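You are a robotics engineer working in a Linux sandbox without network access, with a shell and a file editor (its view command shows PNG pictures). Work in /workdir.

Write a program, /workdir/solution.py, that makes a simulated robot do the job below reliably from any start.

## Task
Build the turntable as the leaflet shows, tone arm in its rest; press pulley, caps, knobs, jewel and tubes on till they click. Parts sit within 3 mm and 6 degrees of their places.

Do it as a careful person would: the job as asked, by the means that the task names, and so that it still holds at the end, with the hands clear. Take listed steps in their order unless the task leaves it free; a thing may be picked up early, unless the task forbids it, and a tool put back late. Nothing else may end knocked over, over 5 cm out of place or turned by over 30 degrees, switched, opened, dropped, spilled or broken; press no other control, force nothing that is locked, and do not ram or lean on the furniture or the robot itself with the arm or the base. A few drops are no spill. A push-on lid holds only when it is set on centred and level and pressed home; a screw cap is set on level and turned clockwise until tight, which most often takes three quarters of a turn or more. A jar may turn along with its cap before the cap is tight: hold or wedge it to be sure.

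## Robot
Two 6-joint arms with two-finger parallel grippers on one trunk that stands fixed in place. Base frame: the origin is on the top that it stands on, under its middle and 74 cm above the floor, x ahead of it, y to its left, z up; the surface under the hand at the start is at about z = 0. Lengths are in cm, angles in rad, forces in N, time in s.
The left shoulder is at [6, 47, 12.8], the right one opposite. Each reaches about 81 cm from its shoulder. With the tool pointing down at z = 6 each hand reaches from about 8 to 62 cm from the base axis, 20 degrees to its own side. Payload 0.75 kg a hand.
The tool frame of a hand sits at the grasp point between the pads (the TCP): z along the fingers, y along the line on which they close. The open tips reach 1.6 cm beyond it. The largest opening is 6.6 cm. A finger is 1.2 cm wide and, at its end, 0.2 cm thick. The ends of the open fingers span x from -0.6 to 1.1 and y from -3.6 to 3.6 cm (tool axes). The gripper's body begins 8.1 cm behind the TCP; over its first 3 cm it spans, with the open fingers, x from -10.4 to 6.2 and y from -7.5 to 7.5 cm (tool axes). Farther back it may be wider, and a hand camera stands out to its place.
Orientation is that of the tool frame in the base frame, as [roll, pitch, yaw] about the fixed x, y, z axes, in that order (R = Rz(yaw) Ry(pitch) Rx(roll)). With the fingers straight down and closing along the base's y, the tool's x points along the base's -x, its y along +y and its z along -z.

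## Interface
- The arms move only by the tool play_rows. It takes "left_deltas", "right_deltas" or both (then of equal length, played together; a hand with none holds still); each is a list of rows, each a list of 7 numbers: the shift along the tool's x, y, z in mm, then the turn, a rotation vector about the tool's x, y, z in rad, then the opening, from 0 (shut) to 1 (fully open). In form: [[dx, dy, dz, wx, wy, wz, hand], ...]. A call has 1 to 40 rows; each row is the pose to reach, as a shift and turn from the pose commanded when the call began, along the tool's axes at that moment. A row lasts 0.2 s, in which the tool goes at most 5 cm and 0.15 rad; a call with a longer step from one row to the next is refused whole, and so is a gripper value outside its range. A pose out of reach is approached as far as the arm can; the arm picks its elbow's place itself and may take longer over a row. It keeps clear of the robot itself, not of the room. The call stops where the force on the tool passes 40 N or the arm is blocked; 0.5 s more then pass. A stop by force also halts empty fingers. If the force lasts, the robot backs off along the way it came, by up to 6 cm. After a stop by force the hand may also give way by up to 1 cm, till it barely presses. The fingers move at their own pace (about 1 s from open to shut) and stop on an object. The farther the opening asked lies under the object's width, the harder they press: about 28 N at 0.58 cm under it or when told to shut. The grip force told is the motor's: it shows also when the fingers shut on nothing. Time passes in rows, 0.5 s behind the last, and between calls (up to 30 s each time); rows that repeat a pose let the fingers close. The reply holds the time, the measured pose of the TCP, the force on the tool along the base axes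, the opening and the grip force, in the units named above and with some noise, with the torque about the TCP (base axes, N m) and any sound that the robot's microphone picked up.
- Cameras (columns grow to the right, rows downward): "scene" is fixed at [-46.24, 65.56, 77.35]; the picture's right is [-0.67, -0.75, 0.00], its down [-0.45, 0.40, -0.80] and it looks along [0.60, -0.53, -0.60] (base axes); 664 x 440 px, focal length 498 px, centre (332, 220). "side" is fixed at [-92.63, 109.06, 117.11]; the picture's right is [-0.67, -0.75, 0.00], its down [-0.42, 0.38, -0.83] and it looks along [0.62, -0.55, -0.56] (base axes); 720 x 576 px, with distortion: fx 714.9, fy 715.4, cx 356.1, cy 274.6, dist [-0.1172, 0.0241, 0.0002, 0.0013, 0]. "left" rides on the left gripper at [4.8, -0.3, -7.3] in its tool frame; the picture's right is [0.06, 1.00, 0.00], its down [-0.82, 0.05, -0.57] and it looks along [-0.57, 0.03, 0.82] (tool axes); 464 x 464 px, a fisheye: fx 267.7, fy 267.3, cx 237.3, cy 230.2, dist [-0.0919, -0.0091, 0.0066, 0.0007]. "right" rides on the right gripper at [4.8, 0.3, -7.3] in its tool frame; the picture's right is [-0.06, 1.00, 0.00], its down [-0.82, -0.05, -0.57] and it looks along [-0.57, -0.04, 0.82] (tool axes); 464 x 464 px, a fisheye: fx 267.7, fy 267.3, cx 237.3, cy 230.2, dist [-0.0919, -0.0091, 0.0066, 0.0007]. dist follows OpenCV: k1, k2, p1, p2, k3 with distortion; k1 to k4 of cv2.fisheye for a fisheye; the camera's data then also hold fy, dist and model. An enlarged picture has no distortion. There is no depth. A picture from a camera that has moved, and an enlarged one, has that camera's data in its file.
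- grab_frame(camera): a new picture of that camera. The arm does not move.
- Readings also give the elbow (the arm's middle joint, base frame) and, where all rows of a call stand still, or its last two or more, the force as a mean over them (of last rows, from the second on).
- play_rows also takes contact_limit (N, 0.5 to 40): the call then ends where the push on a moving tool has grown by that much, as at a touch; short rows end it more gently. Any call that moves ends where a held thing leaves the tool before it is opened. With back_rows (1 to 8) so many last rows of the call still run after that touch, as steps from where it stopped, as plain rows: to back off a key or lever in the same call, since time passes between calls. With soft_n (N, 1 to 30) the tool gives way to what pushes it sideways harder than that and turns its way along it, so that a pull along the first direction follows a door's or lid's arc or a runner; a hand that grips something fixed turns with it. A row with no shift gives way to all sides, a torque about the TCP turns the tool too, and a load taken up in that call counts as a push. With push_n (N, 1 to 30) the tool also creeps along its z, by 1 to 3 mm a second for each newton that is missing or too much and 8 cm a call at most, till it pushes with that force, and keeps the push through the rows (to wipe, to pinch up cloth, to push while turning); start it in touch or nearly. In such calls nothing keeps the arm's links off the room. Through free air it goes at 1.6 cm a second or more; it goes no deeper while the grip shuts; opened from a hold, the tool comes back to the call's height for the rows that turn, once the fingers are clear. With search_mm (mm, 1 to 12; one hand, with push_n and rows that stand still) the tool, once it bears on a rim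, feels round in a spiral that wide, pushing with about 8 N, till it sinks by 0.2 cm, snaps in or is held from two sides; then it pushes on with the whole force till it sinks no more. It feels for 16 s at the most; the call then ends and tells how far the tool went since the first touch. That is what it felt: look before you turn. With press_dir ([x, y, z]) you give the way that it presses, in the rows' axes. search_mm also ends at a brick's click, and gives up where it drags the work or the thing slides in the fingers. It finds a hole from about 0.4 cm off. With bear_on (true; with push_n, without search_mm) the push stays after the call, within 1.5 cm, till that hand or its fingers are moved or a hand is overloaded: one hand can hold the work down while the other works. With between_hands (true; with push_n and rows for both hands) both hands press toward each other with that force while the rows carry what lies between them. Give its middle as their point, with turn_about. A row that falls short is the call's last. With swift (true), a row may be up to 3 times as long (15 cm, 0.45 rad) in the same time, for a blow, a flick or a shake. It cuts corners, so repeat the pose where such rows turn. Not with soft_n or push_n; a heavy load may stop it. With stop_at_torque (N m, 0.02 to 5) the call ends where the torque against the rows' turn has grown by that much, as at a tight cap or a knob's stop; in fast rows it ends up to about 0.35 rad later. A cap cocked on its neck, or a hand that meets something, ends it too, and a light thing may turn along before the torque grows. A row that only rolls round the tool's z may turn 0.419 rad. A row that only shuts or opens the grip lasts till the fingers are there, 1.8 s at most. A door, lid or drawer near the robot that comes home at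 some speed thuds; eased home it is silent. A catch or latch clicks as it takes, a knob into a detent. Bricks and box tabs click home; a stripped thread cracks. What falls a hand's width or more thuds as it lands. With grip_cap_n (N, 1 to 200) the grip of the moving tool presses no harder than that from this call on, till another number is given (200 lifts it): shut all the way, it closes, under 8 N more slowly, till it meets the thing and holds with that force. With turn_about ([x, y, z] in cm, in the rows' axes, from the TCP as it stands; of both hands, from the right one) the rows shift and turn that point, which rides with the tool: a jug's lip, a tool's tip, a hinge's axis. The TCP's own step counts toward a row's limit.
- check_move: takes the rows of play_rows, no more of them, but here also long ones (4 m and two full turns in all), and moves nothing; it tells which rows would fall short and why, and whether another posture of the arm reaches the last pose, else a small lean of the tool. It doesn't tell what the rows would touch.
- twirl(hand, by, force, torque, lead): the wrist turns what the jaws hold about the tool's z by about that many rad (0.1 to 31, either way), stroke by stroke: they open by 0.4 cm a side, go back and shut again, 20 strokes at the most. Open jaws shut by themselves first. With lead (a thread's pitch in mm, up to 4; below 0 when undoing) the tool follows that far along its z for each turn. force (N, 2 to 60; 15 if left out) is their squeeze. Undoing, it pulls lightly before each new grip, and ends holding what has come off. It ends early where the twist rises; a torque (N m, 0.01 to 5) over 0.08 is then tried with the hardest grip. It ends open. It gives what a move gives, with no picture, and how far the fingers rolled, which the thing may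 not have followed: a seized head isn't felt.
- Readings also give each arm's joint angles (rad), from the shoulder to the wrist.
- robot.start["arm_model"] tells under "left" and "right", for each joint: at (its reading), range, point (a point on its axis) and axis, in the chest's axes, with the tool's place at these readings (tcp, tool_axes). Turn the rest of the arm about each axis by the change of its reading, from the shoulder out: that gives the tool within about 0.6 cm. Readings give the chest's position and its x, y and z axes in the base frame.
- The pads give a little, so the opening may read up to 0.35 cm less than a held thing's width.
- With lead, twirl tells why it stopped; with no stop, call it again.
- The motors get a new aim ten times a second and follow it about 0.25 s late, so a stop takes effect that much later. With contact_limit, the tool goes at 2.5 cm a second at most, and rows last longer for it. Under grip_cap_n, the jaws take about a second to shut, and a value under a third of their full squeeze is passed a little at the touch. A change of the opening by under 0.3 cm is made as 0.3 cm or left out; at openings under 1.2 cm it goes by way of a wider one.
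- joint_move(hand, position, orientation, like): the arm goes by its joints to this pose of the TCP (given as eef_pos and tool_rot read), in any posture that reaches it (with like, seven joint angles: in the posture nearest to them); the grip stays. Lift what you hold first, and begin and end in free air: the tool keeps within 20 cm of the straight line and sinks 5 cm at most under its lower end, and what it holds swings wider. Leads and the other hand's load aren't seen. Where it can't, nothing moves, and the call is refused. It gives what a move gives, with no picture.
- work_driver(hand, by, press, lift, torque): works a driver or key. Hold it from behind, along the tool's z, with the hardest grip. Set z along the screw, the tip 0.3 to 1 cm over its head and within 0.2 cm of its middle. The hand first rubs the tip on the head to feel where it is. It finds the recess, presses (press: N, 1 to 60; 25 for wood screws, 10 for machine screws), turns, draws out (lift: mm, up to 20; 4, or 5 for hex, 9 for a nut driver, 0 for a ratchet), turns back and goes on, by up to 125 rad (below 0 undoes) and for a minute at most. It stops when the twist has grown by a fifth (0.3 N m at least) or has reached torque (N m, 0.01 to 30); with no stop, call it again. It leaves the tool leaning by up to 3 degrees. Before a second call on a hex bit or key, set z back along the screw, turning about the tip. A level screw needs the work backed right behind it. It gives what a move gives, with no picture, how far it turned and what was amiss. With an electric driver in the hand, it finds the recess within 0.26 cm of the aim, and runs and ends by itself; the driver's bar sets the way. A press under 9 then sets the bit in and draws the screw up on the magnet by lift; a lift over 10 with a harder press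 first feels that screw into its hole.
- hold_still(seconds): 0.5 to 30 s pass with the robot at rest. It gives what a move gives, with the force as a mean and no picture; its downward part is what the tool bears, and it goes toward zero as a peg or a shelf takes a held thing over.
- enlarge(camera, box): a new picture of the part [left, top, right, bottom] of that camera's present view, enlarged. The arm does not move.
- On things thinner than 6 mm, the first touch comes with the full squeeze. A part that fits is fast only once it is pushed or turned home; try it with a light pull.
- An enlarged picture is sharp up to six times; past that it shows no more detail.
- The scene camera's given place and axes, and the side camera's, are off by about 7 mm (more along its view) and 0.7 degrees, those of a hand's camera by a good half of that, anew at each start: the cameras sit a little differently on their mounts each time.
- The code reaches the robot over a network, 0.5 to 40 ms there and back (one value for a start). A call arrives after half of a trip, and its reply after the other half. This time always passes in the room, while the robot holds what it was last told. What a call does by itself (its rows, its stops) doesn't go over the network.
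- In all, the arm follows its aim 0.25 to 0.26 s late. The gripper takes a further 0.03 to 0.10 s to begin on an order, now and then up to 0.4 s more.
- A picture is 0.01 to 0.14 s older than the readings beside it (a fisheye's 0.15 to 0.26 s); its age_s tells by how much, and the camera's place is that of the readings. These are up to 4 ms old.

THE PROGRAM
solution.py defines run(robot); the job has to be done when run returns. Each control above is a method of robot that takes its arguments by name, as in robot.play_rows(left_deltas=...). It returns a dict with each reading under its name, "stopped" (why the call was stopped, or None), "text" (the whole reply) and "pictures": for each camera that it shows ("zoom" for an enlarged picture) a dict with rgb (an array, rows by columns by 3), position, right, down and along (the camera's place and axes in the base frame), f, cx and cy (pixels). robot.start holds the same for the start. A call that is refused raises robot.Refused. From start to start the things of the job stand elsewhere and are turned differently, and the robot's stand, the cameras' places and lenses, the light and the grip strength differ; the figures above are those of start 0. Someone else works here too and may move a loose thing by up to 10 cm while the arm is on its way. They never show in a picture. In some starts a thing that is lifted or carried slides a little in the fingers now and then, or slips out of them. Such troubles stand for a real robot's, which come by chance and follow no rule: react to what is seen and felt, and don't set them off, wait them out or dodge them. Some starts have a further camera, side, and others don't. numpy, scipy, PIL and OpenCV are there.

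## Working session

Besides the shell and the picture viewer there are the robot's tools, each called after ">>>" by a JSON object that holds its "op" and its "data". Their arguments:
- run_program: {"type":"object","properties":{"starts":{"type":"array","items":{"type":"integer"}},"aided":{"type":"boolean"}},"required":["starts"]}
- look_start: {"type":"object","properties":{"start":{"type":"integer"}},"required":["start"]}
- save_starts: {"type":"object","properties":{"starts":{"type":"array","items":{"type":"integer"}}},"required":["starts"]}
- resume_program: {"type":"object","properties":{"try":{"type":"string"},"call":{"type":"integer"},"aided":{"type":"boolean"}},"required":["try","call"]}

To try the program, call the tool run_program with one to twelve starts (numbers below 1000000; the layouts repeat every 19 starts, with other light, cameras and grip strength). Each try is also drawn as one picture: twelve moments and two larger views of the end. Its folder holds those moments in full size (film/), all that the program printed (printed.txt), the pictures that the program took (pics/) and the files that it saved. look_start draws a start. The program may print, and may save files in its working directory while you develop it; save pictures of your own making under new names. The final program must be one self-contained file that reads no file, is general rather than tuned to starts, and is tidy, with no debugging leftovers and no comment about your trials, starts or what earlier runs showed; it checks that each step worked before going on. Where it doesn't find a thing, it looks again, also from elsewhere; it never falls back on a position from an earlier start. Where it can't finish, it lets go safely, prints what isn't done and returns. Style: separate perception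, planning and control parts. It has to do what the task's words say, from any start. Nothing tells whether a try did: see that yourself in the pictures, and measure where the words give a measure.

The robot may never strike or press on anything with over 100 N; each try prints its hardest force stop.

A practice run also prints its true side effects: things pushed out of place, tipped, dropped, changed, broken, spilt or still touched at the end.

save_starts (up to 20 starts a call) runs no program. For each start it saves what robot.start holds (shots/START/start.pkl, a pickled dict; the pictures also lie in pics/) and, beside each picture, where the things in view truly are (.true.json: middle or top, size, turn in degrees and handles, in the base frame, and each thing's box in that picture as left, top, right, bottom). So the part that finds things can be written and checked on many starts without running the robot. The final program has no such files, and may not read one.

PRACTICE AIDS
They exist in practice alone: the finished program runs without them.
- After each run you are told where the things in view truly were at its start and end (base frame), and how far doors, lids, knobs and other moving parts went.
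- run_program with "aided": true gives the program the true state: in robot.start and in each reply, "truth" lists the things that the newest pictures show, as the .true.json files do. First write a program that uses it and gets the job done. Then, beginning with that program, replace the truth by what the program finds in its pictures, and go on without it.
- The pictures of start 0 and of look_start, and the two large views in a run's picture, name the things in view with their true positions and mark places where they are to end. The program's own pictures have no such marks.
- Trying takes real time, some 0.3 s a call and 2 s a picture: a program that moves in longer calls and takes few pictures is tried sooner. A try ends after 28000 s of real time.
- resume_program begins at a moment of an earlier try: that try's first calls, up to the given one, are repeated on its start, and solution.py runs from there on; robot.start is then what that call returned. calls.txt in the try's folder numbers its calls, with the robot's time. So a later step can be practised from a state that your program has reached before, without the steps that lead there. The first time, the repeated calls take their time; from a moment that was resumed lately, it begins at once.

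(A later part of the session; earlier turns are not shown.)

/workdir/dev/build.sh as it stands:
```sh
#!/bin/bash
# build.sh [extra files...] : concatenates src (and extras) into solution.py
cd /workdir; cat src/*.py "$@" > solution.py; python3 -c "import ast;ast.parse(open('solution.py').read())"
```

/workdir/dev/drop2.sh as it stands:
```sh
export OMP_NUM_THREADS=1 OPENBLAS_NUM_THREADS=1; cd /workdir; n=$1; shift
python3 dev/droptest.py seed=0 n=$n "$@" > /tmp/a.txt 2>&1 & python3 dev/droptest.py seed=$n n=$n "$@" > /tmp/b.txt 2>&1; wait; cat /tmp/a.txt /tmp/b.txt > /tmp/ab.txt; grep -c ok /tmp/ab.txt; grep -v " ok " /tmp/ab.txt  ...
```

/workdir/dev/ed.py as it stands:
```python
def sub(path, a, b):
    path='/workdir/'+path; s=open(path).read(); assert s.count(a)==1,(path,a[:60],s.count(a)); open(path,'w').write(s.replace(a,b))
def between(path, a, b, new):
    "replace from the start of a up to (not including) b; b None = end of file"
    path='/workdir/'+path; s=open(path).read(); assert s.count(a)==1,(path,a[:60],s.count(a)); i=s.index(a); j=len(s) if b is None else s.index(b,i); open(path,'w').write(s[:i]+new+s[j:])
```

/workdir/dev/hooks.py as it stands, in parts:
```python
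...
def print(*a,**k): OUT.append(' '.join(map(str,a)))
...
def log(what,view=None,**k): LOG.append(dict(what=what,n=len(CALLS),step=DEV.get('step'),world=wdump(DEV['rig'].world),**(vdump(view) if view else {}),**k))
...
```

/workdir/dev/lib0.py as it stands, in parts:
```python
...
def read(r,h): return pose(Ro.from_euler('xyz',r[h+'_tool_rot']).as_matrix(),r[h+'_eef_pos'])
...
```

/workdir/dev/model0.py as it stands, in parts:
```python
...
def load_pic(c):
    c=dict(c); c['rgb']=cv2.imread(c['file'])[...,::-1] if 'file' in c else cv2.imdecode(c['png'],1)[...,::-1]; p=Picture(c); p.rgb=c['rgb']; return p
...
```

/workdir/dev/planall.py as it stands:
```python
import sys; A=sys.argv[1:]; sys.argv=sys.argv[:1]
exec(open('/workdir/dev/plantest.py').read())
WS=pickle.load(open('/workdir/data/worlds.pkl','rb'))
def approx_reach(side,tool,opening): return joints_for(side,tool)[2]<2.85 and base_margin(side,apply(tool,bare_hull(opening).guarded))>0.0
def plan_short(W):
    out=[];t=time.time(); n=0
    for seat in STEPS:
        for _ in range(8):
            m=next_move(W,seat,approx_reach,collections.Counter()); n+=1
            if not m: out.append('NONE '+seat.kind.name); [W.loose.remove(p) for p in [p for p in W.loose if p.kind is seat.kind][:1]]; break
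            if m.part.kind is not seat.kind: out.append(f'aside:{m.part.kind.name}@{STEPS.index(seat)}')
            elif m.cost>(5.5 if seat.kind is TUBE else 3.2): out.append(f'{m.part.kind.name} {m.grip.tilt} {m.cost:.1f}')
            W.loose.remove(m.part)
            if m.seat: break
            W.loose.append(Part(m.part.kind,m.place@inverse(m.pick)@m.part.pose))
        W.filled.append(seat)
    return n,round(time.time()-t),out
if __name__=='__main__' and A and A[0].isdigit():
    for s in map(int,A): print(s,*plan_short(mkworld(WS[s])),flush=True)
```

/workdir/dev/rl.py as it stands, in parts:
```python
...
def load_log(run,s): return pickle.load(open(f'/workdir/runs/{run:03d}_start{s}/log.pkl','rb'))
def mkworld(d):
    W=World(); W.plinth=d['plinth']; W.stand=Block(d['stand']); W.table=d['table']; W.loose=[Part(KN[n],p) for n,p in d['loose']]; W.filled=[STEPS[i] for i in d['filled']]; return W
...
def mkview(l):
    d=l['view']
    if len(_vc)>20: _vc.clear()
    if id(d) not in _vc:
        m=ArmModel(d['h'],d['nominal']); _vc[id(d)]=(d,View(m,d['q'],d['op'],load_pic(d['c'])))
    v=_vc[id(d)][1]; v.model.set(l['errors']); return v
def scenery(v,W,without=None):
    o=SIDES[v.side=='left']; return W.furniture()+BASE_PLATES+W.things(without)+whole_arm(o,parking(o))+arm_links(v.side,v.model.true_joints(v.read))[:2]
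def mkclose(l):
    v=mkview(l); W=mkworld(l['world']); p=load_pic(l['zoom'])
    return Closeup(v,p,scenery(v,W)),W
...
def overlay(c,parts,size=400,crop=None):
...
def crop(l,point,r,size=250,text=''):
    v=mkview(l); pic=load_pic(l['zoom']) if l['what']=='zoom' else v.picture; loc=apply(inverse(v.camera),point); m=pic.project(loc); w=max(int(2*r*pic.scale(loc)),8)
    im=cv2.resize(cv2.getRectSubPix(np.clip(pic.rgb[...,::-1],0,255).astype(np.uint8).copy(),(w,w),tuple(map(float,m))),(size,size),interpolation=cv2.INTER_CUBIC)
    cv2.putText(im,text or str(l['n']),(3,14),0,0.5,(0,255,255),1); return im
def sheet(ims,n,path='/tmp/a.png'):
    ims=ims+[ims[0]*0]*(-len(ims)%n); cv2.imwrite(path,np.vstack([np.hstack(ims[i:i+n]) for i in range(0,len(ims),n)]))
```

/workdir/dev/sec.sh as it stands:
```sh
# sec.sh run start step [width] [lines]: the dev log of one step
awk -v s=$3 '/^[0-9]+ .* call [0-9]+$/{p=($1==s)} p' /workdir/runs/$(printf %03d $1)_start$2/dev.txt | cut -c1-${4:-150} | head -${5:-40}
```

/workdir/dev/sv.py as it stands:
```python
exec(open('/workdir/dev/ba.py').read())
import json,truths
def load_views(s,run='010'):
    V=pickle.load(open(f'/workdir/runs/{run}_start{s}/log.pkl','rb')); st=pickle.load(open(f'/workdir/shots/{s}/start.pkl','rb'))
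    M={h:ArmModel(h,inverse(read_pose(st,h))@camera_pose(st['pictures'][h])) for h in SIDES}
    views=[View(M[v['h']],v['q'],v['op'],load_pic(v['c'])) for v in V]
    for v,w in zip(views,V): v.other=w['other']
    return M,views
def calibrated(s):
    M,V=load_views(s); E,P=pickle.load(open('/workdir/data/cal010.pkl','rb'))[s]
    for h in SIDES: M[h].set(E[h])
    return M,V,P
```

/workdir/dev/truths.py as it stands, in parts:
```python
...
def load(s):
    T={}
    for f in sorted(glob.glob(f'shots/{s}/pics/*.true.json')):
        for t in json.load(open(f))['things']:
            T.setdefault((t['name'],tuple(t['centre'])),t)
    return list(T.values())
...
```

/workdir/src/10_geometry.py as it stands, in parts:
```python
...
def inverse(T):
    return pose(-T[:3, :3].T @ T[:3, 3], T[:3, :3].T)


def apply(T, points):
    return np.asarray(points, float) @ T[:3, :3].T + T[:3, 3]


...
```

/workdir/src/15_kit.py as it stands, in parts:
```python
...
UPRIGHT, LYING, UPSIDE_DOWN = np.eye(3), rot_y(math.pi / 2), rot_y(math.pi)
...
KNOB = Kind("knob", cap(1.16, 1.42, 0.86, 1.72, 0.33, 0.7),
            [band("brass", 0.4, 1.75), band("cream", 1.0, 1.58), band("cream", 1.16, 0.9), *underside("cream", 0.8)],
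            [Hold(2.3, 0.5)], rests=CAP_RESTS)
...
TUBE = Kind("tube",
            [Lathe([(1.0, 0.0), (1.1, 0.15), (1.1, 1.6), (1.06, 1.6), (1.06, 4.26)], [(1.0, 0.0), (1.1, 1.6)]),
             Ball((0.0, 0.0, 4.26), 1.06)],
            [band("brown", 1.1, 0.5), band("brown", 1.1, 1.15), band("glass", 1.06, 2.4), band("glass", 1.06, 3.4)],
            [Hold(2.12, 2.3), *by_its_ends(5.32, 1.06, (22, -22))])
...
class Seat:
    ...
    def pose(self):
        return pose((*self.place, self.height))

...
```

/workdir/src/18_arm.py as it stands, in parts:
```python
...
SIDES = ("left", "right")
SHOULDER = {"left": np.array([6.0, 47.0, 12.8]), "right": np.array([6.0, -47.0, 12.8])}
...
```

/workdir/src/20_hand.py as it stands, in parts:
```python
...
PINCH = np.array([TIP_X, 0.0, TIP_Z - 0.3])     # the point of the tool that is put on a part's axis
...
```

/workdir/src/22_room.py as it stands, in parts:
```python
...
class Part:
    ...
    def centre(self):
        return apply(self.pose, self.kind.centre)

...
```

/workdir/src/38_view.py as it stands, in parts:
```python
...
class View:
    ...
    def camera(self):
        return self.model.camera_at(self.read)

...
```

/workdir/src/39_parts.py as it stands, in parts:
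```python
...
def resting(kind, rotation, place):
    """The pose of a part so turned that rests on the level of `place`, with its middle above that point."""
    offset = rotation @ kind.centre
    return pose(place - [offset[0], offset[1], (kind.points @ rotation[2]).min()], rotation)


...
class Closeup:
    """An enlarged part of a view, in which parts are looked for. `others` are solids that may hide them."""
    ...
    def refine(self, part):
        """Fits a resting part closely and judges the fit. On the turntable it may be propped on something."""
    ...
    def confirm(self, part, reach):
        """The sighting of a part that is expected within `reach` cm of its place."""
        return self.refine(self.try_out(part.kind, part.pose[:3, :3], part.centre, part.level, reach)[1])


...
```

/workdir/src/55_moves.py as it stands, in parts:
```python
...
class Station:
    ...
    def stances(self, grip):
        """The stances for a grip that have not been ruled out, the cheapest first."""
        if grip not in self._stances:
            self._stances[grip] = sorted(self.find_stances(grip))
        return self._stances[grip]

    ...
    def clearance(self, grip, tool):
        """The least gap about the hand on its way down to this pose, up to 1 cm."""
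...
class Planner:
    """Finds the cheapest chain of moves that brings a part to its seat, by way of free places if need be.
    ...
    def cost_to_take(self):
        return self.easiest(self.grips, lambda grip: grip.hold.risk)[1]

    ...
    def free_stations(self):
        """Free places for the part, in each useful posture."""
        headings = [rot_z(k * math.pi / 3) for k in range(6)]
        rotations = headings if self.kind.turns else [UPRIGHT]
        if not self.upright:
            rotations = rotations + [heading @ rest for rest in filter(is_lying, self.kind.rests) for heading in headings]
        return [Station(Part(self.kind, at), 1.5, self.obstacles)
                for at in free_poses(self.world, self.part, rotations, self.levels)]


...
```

View /tmp/a.png

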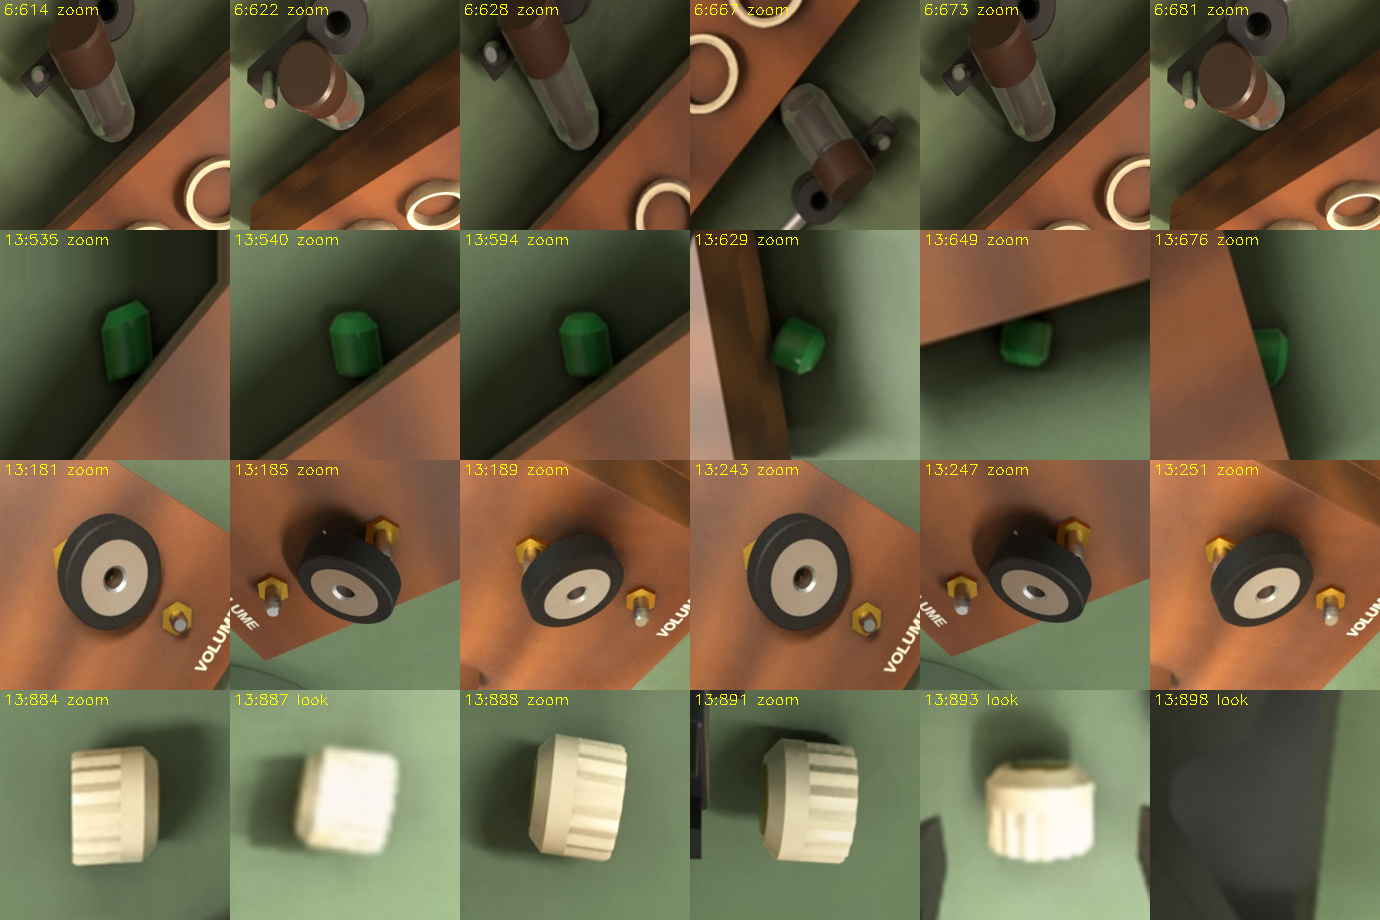

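```bash
cd /workdir && dev/sec.sh 36 6 13 200 200 | grep -v "hint\|verdict" | tail -8; dev/sec.sh 36 2 12 200 60 ; dev/sec.sh 36 17 13; python3 - <<'E'
import pickle
L=pickle.load(open('/workdir/runs/036_start13/log.pkl','rb'))
print([(l['n'],l.get('phase')) for l in L if l['what']=='look' and l['step']==9][:14])
E
```

```text
 search search_deck ['tube'] -> ['tube'] calls 35
 search find_again ['tube', 'tube'] -> ['tube'] calls 198
 move  right 0 58 ly seat [31.05, -46.71, 1.03] cost 3.83 cpu 60
 hover 0.59 [30.99, -46.71, 1.08]
 held 0.42 [0.05, 0.02, 0.06] [0.0, -1.0, -0.0]
 down [0.04, -0.02, 1.0] [0.56, 0.18] [0.03, -0.17]
 press 1,4,7 (3,-17,18)  -1,11,20 (27,-37,-13) snap 0,0,-3 (28,-37,-12)  CLICK
  DEFEAT dev call cap
12 tube call 740
 move  right 0 90 ly relay [47.37, -8.49, 1.07] cost 4.73 cpu 4
 hover 0.59 [47.39, -8.48, 1.1]
  DROP row 5 of 25 [48.0, -13.0, 11.0]
tube: the right hand does not hold the part; trying again
  hint tube t90 [44.1, -4.3, 1.1]  e0.54 c0.71 g0.78=0.63 call 751
  hint tube t90 [51.9, 7.6, 1.1]  e0.43 c0.79 g0.68=0.56 call 752
  verdict 1 tube t90 [44.0, -4.3, 1.1]  0.6 0.23 call 755
  verdict 2 tube t90 [44.0, -4.3, 1.1]  0.63 0.26 call 759
  verdict 1 tube t90 [51.9, 7.3, 1.1]  0.65 0.22 call 762
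  verdict 2 tube t90 [51.9, 7.3, 1.1]  0.62 0.24 call 766
 search find_again ['drive drum', 'tube'] -> ['drive drum'] calls 18
 move  left 0 -58 ly relay [51.95, 7.27, 1.14] cost 4.74 cpu 11
 hover 0.61 [52.11, 7.3, 1.18]
 held 0.41 [-0.04, -0.06, 0.0] [-0.0, 0.0, -0.0]
 move  right 0 0 up seat [26.08, 0.02, 7.26] cost 1.0 cpu 2
 hover 0.4 [25.81, 0.42, 7.22]
  hint tube t0 [23.4, 11.3, 7.1]  e0.90 c0.09 g0.73=0.44 call 792
  hint tube t0 [25.9, 0.2, 7.2]  e0.42 c0.31 g0.92=0.45 call 794
  hint tube t0 [25.9, 0.2, 7.2]  e0.45 c0.34 g0.92=0.48 call 796
  verdict 1 tube t0 [26.0, -0.3, 7.3]  0.43 0.08 call 800
  verdict 2 tube t0 [25.9, 0.4, 7.3]  0.46 0.17 call 804
  verdict 3 tube t0 [25.9, 0.4, 7.3]  0.47 0.16 call 807
 search search_deck ['drive drum', 'tube'] -> ['drive drum'] calls 18
 search find_again ['drive drum', 'tube'] -> ['drive drum'] calls 21
 move  right 0 0 up seat [25.89, 0.43, 7.25] cost 1.0 cpu 8
 hover 0.41 [26.51, 1.35, 7.27]
 move  right 0 0 up seat [26.51, 1.35, 7.27] cost 1.0 cpu 2
 hover 0.42 [26.39, 1.18, 7.26]
 held 0.26 [-0.48, 0.06, 0.29] [0.0, -12.0, 0.0]
 down [0.0, -0.02, 1.09] [0.19] [0.04, -0.04]
   ! 821 press_home stopped in row 2 (right hand): the held thing left the tool; the commanded pose is now the None
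 press 3,3,7 (4,-4,19)  3,4,15 (35,15,11)  1,3,19 (38,18,7)  2,3,2 (13,-73,-80)  
 after 0.58 0.81 NONE
   jump right 825 [0.01, -0.83, -0.75, -0.15, 0.19, 0.31]
 after 0.68 0.73 NONE
 after 0.04 0.78 NONE
 after 0.1 0.88 NONE
tube: it is not in its place; trying again
  hint tube t90 [29.2, -27.3, 1.1]  e0.44 c0.78 g0.95=0.61 call 842
  verdict 1 tube t90 [29.3, -27.3, 1.1]  0.58 0.24 call 845
  verdict 2 tube t90 [29.3, -27.3, 1.1]  0.56 0.29 call 848
 search find_again ['drive drum', 'tube'] -> ['drive drum'] calls 9
 move  right 0 -90 ly relay [29.29, -27.34, 1.07] cost 4.67 cpu 8
 hover 0.62 [29.25, -27.4, 1.09]
 held 0.51 [-0.06, 0.01, 0.04] [-0.0, -0.0, 0.0]
 move  left 0 50 ly seat [31.06, -3.99, 5.69] cost 3.55 cpu 2
 hover 0.66 [31.03, -3.78, 5.61]
 held 0.44 [-0.03, -0.11, -0.0] [-0.0, 0.0, 0.0]
 down [0.02, 0.04, 0.98] [0.28] [0.06, -0.06]
 press 0,2,1 (6,-6,28)  2,-2,13 (-4,12,9)  5,-9,16 (-10,24,-1) snap -2,5,-4 (-13,19,-1)  CLICK
13 tube call 665
 move  right 0 -58 ly seat [48.64, 4.1, 1.09] cost 5.34 cpu 2
 hover 0.62 [48.73, 4.24, 1.03]
  DROP row 5 of 37 [49.0, 3.0, 20.0]
   ! 672 insert  thud
tube: the right hand does not hold the part; trying again
  hint tube t90 [50.6, -4.2, 1.1]  e0.41 c0.81 g0.89=0.59 call 677
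  verdict 1 tube t90 [50.7, -4.2, 1.1]  0.68 0.24 call 680
  verdict 2 tube t90 [50.5, -4.4, 1.0]  0.68 0.28 call 684
 search find_again ['tube'] -> [] calls 10
  DEFEAT the tube cannot be reached
[(873, 'pick'), (883, 'search'), (887, 'search'), (890, 'search'), (893, 'pick'), (898, 'put_down'), (905, 'pick'), (910, 'insert'), (923, 'insert'), (930, 'insert'), (941, 'insert'), (949, 'insert'), (959, 'insert'), (969, 'insert')]
```

```bash
cd /workdir && cat > /tmp/t.py <<'E'
import sys; sys.argv=['x']
exec(open('/workdir/dev/rl.py').read())
ims=[]
L=load_log(36,2)
for l in L:
    if l['what'] in('look','zoom') and l['n'] in range(772,815) and (l.get('phase') in('pick','put_down') or l['n'] in(800,804,807)): ims.append(crop(l,np.array([26,0.3,7]),5,230,f"{l['n']} {l.get('phase')}"))
ims=ims[:6] if len(ims)<=6 else ims[:2]+ims[2:5]+ims[-1:]
L=load_log(36,13)
for l in L:
    if l['what']=='look' and l['n'] in(898,905,910,923,969):
        v=mkview(l); p=apply(v.camera@inverse(v.model.camera),PINCH+[0,0,1.5]); ims.append(crop(l,p,4,230))
l=[l for l in L if l['n']==891 and l['what']=='zoom'][0]; c,W=mkclose(l); m=[x for x in L if x['what']=='move' and x['n']>=891][0]
ims.append(overlay(c,[Part(KNOB,m['pose'])],230,2.2))
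sheet(ims,6)
E
python3 /tmp/t.py
```

```text
(no output)
```

View /tmp/a.png

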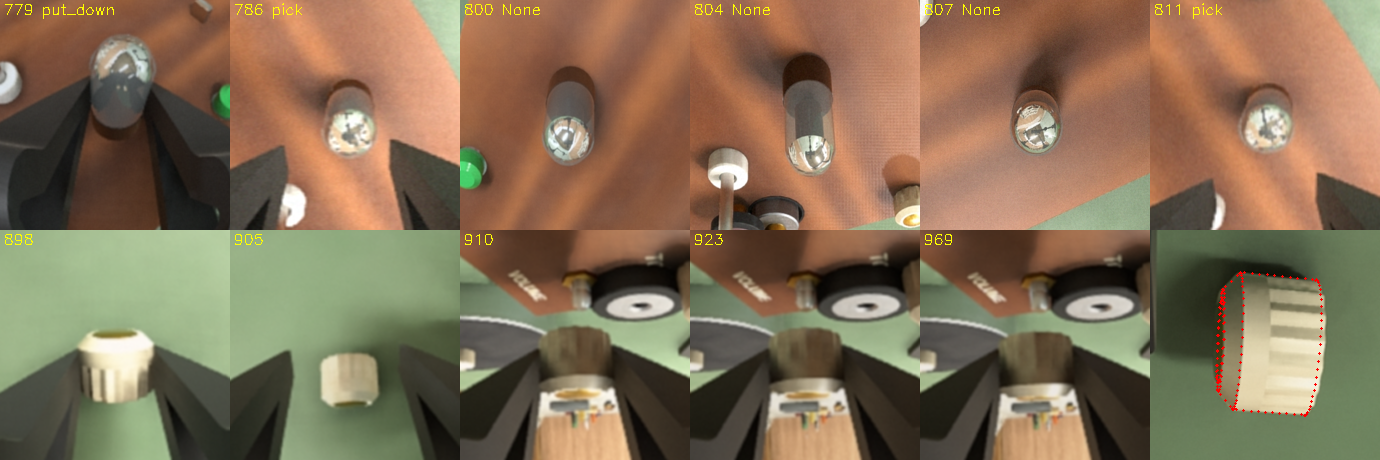

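```bash
cd /workdir && for f in runs/0{2[5-9],3[0-6]}_*/dev.txt; do awk -v f=$f '/^[0-9]+ .* call [0-9]+$/{t=($2=="tube")} t&&/^ move  /&&/ up /{print f,$0; getline; print "     ",$0; getline; print "     ",$0}' $f; done 2>/dev/null | cut -c1-130 | head -50; cat > /tmp/t.py <<'E'
import sys; sys.argv=['x']
exec(open('/workdir/dev/rl.py').read())
L=load_log(36,2); ims=[]
for l in L:
    if l['what'] in('look','zoom') and l['n'] in(786,800,804,807,811):
        v=mkview(l); W=mkworld(l['world']); W.loose=[p for p in W.loose if p.kind is not TUBE]
        c=Closeup(v,load_pic(l['zoom']) if l['what']=='zoom' else v.picture,scenery(v,W))
        p=Part(TUBE,resting(TUBE,UPRIGHT,np.array([26.08,0.02,4.6])))
        s=c.confirm(p,1.5); s2=c.refine(p); print(l['n'],[(x.part.centre.round(2),round(x.edges,2),round(x.colours,2)) for x in(s,s2)])
        ims.append(overlay(c,[s.part,s2.part],300,3.5))
sheet(ims,5)
E
python3 /tmp/t.py
```

```text
runs/033_start28/dev.txt  move  left 0 0 up seat [23.08, -4.0, 2.66] cost 1.0 cpu 6
       hover 0.51 [23.67, -4.31, 2.66]
       held 0.56 [-0.05, 0.01, -0.03] [-0.0, -2.0, 0.0]
runs/035_start4/dev.txt  move  right 0 0 up seat [21.44, -40.62, 2.66] cost 1.17 cpu 3
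       hover 0.49 [21.48, -40.46, 2.65]
       held 0.5 [-0.03, -0.01, -0.0] [0.0, -0.0, -0.0]
runs/035_start8/dev.txt  move  right 0 0 up seat [18.3, -7.96, 7.21] cost 1.0 cpu 21
       hover 0.46 [18.17, -7.48, 7.2]
       held 0.63 [-0.04, -0.01, -0.12] [1.0, -0.0, 0.0]
runs/036_start2/dev.txt  move  right 0 0 up seat [26.08, 0.02, 7.26] cost 1.0 cpu 2
       hover 0.4 [25.81, 0.42, 7.22]
        hint tube t0 [23.4, 11.3, 7.1]  e0.90 c0.09 g0.73=0.44 call 792
runs/036_start2/dev.txt  move  right 0 0 up seat [25.89, 0.43, 7.25] cost 1.0 cpu 8
       hover 0.41 [26.51, 1.35, 7.27]
       move  right 0 0 up seat [26.51, 1.35, 7.27] cost 1.0 cpu 2
786 [(array([26.39,  1.51,  7.28]), 0.24, 0.64), (array([25.65,  0.15,  7.28]), 0.3, 0.46)]
800 [(array([26.34, -0.79,  7.24]), 0.21, 0.51), (array([25.83,  0.14,  7.25]), 0.49, 0.26)]
804 [(array([25.89,  0.43,  7.24]), 0.57, 0.28), (array([25.86,  0.37,  7.11]), 0.48, 0.3)]
807 [(array([25.29,  0.8 ,  7.26]), 0.23, 0.71), (array([26.06,  0.16,  7.26]), 0.32, 0.38)]
811 [(array([26.39,  1.18,  7.26]), 0.27, 0.64), (array([25.72,  0.25,  7.23]), 0.35, 0.38)]
```

View /tmp/a.png

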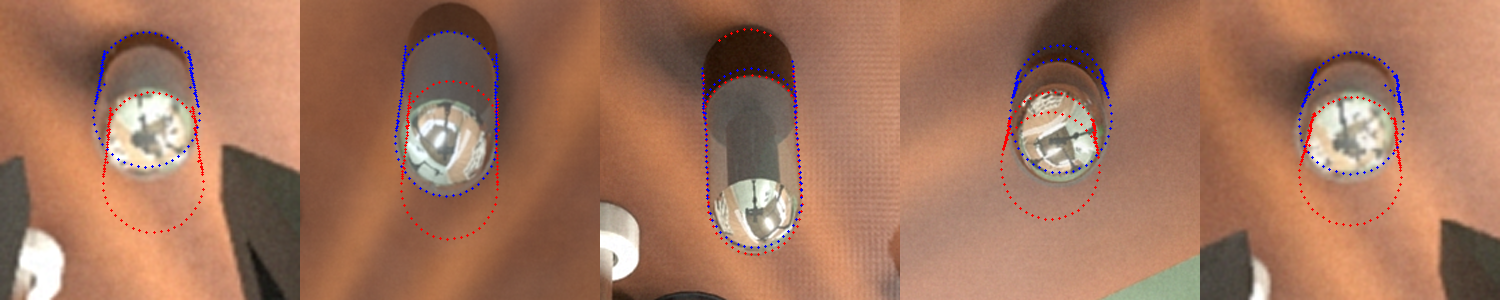

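```bash
cd /workdir && python3 - <<'E'
exec(open('dev/ed.py').read())
sub('src/55_moves.py','''            rotations = rotations + [heading @ rest for rest in filter(is_lying, self.kind.rests) for heading in headings]
''','''            lying = [heading @ rest for rest in filter(is_lying, self.kind.rests) for heading in headings]
            rotations = lying if self.kind is TUBE else rotations + lying
''')
sub('src/55_moves.py','''"""Free places for the part, in each useful posture."""''','''"""Free places for the part, in each useful posture. A tube is not stood up, as its glass hardly shows then."""''')
E
dev/build.sh dev/hooks.py; cat > /tmp/t.py <<'E'
import sys; sys.argv=['x']
exec(open('/workdir/dev/planall.py').read())
L=load_log(36,17); l=[l for l in L if l['what']=='step' and l['step']==14][0]; W=mkworld(l['world'])
p=[p for p in W.loose if p.kind is TUBE][0]; print(p.pose.round(2), W.stand.corners.round(0)[[0,3,4,7]].tolist())
P=Planner(W,p,approx_reach,collections.Counter())
for g in P.grips:
    if P.start.stances(g): s=P.start.stances(g)[0]; print(g.side,g.hold.spin,g.hold.endwise,g.tilt,len(P.start.stances(g)),round(s.cost,1),round(P.start.clearance(g,s.tool),2),end=' | ')
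print(P.cost_to_take()); print([round(math.dist(p.centre[:2],SHOULDER[s][:2])) for s in SIDES])
E
python3 /tmp/t.py; sed -n 1,75p src/18_arm.py
```

```text
[[-0.   -0.9   0.43 49.34]
 [-0.    0.43  0.9  -6.84]
 [-1.    0.   -0.    1.01]
 [ 0.    0.    0.    1.  ]] [[53.0, -13.0, 0.0], [73.0, -13.0, 0.0], [54.0, 30.0, 0.0], [73.0, 29.0, 0.0]]
left 0 False -40 1 4.1 -3.87 | left 0 False 45 1 3.7 -4.57 | left 0 False -45 1 3.7 -3.28 | left 0 False 50 1 3.4 -4.06 | left 0 False -50 1 3.5 -2.61 | right 0 False 105 3 0.2 -0.01 | right 0 False -105 3 0.3 0.09 | right 0 False 125 3 0.8 0.1 | right 0 False -125 3 0.9 -0.14 | right 0 False 135 2 1.3 -0.15 | right 0 False -135 2 1.3 -1.73 | right 0 False 145 3 1.9 -0.99 | right 0 False -145 3 1.9 -2.9 | left 22 True -20 1 2.1 0.06 | right -22 True -20 2 0.8 -0.26 | right -22 True -30 2 0.8 -0.82 | right -22 True -40 2 0.9 -0.21 | right -22 True -50 2 1.0 -1.34 | left 202 True -20 2 1.8 -1.56 | right 202 True -20 4 0.4 -0.92 | left 202 True -30 2 1.5 -1.86 | right 202 True -30 5 0.4 -1.55 | left 202 True -40 2 2.0 -2.29 | right 202 True -40 5 0.6 -1.58 | left 202 True -50 1 1.9 -1.92 | right 202 True -50 4 0.8 -1.92 | left 158 True -20 1 2.0 -2.98 | left 158 True -30 2 1.6 -2.91 | left 0 True -20 2 1.0 -1.17 | right 0 True -20 3 1.4 -1.17 | left 0 True -30 3 1.3 -1.47 | right 0 True -30 3 1.4 -0.38 | left 0 True -40 2 0.9 -0.83 | right 0 True -40 2 1.4 -0.83 | left 0 True -50 2 1.0 -1.2 | right 0 True -50 3 1.5 -1.2 | left 180 True -20 2 0.9 -2.14 | right 180 True -20 3 1.3 -2.14 | left 180 True -30 3 1.1 -2.1 | right 180 True -30 3 1.3 -2.1 | left 180 True -40 3 1.1 -2.14 | right 180 True -40 3 1.4 -2.14 | left 180 True -50 2 0.9 -2.14 | right 180 True -50 3 1.3 -2.14 | inf
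[68, 62]
# =============================================================================
# The robot: kinematics of an arm, and the shape of a hand
# =============================================================================

SIDES = ("left", "right")
SHOULDER = {"left": np.array([6.0, 47.0, 12.8]), "right": np.array([6.0, -47.0, 12.8])}
UPPER_ARM, ELBOW_KINK = math.hypot(30.0, 5.955), math.atan2(5.955, 30.0)
FOREARM, WRIST_TO_TOOL = 30.0, 19.97

# Joints: waist, shoulder, elbow, forearm roll, wrist pitch, wrist roll. The limits leave room for calibration.
JOINT_LOW = np.array([-2.9, -1.7, 0.42, -2.9, 0.2, -2.9])
JOINT_HIGH = np.array([2.9, 1.19, 2.9, 2.9, 2.14, 2.9])
JOINT_STIFFNESS = np.array([43.0, 265.0, 227.0, 10.4, 37.0, 10.4])     # N m / rad


def joint_frames(side, q):
    """The axis of each joint, a point on that axis, and the tool's pose."""
    waist = rot_z(q[0])
    elbow = SHOULDER[side] + waist @ rot_y(q[1] + ELBOW_KINK)[:, 2] * UPPER_ARM
    forearm = waist @ rot_y(q[1] + q[2]) @ rot_z(q[3])
    wrist = elbow + forearm[:, 2] * FOREARM
    tool = forearm @ rot_y(q[4]) @ rot_z(q[5])
    axes = np.array([UP, waist[:, 1], waist[:, 1], forearm[:, 2], forearm[:, 1], tool[:, 2]])
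    points = np.array([SHOULDER[side], SHOULDER[side], elbow, wrist, wrist, wrist])
    return axes, points, pose(wrist + tool[:, 2] * WRIST_TO_TOOL, tool)


def tool_pose(side, q):
    return joint_frames(side, q)[2]


def joints_for(side, T):
    """The joint angles that give a tool pose; the arm is left stretched towards a pose that is too far."""
    wrist = T[:3, 3] - WRIST_TO_TOOL * T[:3, 2] - SHOULDER[side]
    waist, out = math.atan2(wrist[1], wrist[0]), math.hypot(wrist[0], wrist[1])
    cosine = min(max((wrist @ wrist - UPPER_ARM ** 2 - FOREARM ** 2) / (2 * UPPER_ARM * FOREARM), -1.0), 1.0)
    bend = math.acos(cosine)
    lean = math.atan2(out, wrist[2]) - math.atan2(FOREARM * math.sin(bend), UPPER_ARM + FOREARM * cosine)
    M = (rot_z(waist) @ rot_y(lean + bend)).T @ T[:3, :3]
    return np.array([waist, lean - ELBOW_KINK, bend + ELBOW_KINK, math.atan2(M[1, 2], M[0, 2]),
                     math.acos(min(max(M[2, 2], -1.0), 1.0)), math.atan2(M[2, 1], -M[2, 0])])


def within_limits(q, slack=0.0):
    return bool(np.all((q > JOINT_LOW - slack) & (q < JOINT_HIGH + slack)))


def gravity_load(side, q):
    """Roughly the torque (N m) that the arm's own weight puts on each joint."""
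    axes, points, tool = joint_frames(side, q)
    shoulder, elbow, wrist = points[1:4]
    links = [(0.8, shoulder + 0.65 * (elbow - shoulder), 2), (0.9, (elbow + wrist) / 2, 3),
             (1.0, wrist + 8 * tool[:3, 2] - 0.5 * tool[:3, 0], 6)]
    load = np.zeros(6)
    for mass, centre, joints in links:
        lever = centre - points[:joints]
        load[:joints] += 0.0981 * mass * (axes[:joints, 1] * lever[:, 0] - axes[:joints, 0] * lever[:, 1])
    return load


def wind_up(side, q, force, point):
    """How far each joint's aim must lead it for the hand to push with this force at this point."""
    axes, points, _ = joint_frames(side, q)
    return np.cross(axes, (point - points) / 100) @ force / JOINT_STIFFNESS


def hand_down(position, heading, tilt=0.0):
    """A tool pose with the fingers down, the camera looking towards `heading`, and the tips swung that way."""
    return pose(position, rot_z(heading) @ rot_y(math.pi - tilt))


def heading_to(side, point):
    return math.atan2(point[1] - SHOULDER[side][1], point[0] - SHOULDER[side][0])
```

```bash
cd /workdir && export OMP_NUM_THREADS=1 OPENBLAS_NUM_THREADS=1; python3 dev/planall.py 0 1 2 3 4 5 6 7 8 9 > /tmp/pa1.txt 2>&1 & cd /workdir; OMP_NUM_THREADS=1 OPENBLAS_NUM_THREADS=1 python3 dev/planall.py 10 11 12 13 14 15 16 17 18 > /tmp/pa2.txt 2>&1; wait; cat /tmp/pa1.txt /tmp/pa2.txt | cut -c1-150 | grep -v "\[\]"; bash dev/drop2.sh 40 kinds=tube
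```

```text
2 24 18 ['aside:tone arm@0', 'tube -90 5.9']
3 27 21 ['aside:tone arm@0', 'idler cap 0 3.3']
7 26 21 ['aside:tone arm@0']
9 23 16 ['NONE arm rest']
11 24 21 ['aside:tone arm@0']
12 26 24 ['aside:tone arm@0']
14 23 16 ['tube -50 7.3']
15 23 13 ['platter 0 3.3']
16 21 10 ['NONE arm rest']
17 24 17 ['aside:tube@0']
18 26 26 ['aside:tube@0']
78
1 NONE tube 0 L 8 [ 7. -7.  1.] r40 deck2.3 take inf 2s
61 NONE tube 0 L 8 [7. 1. 1.] r46 deck1.7 take inf 2s
```

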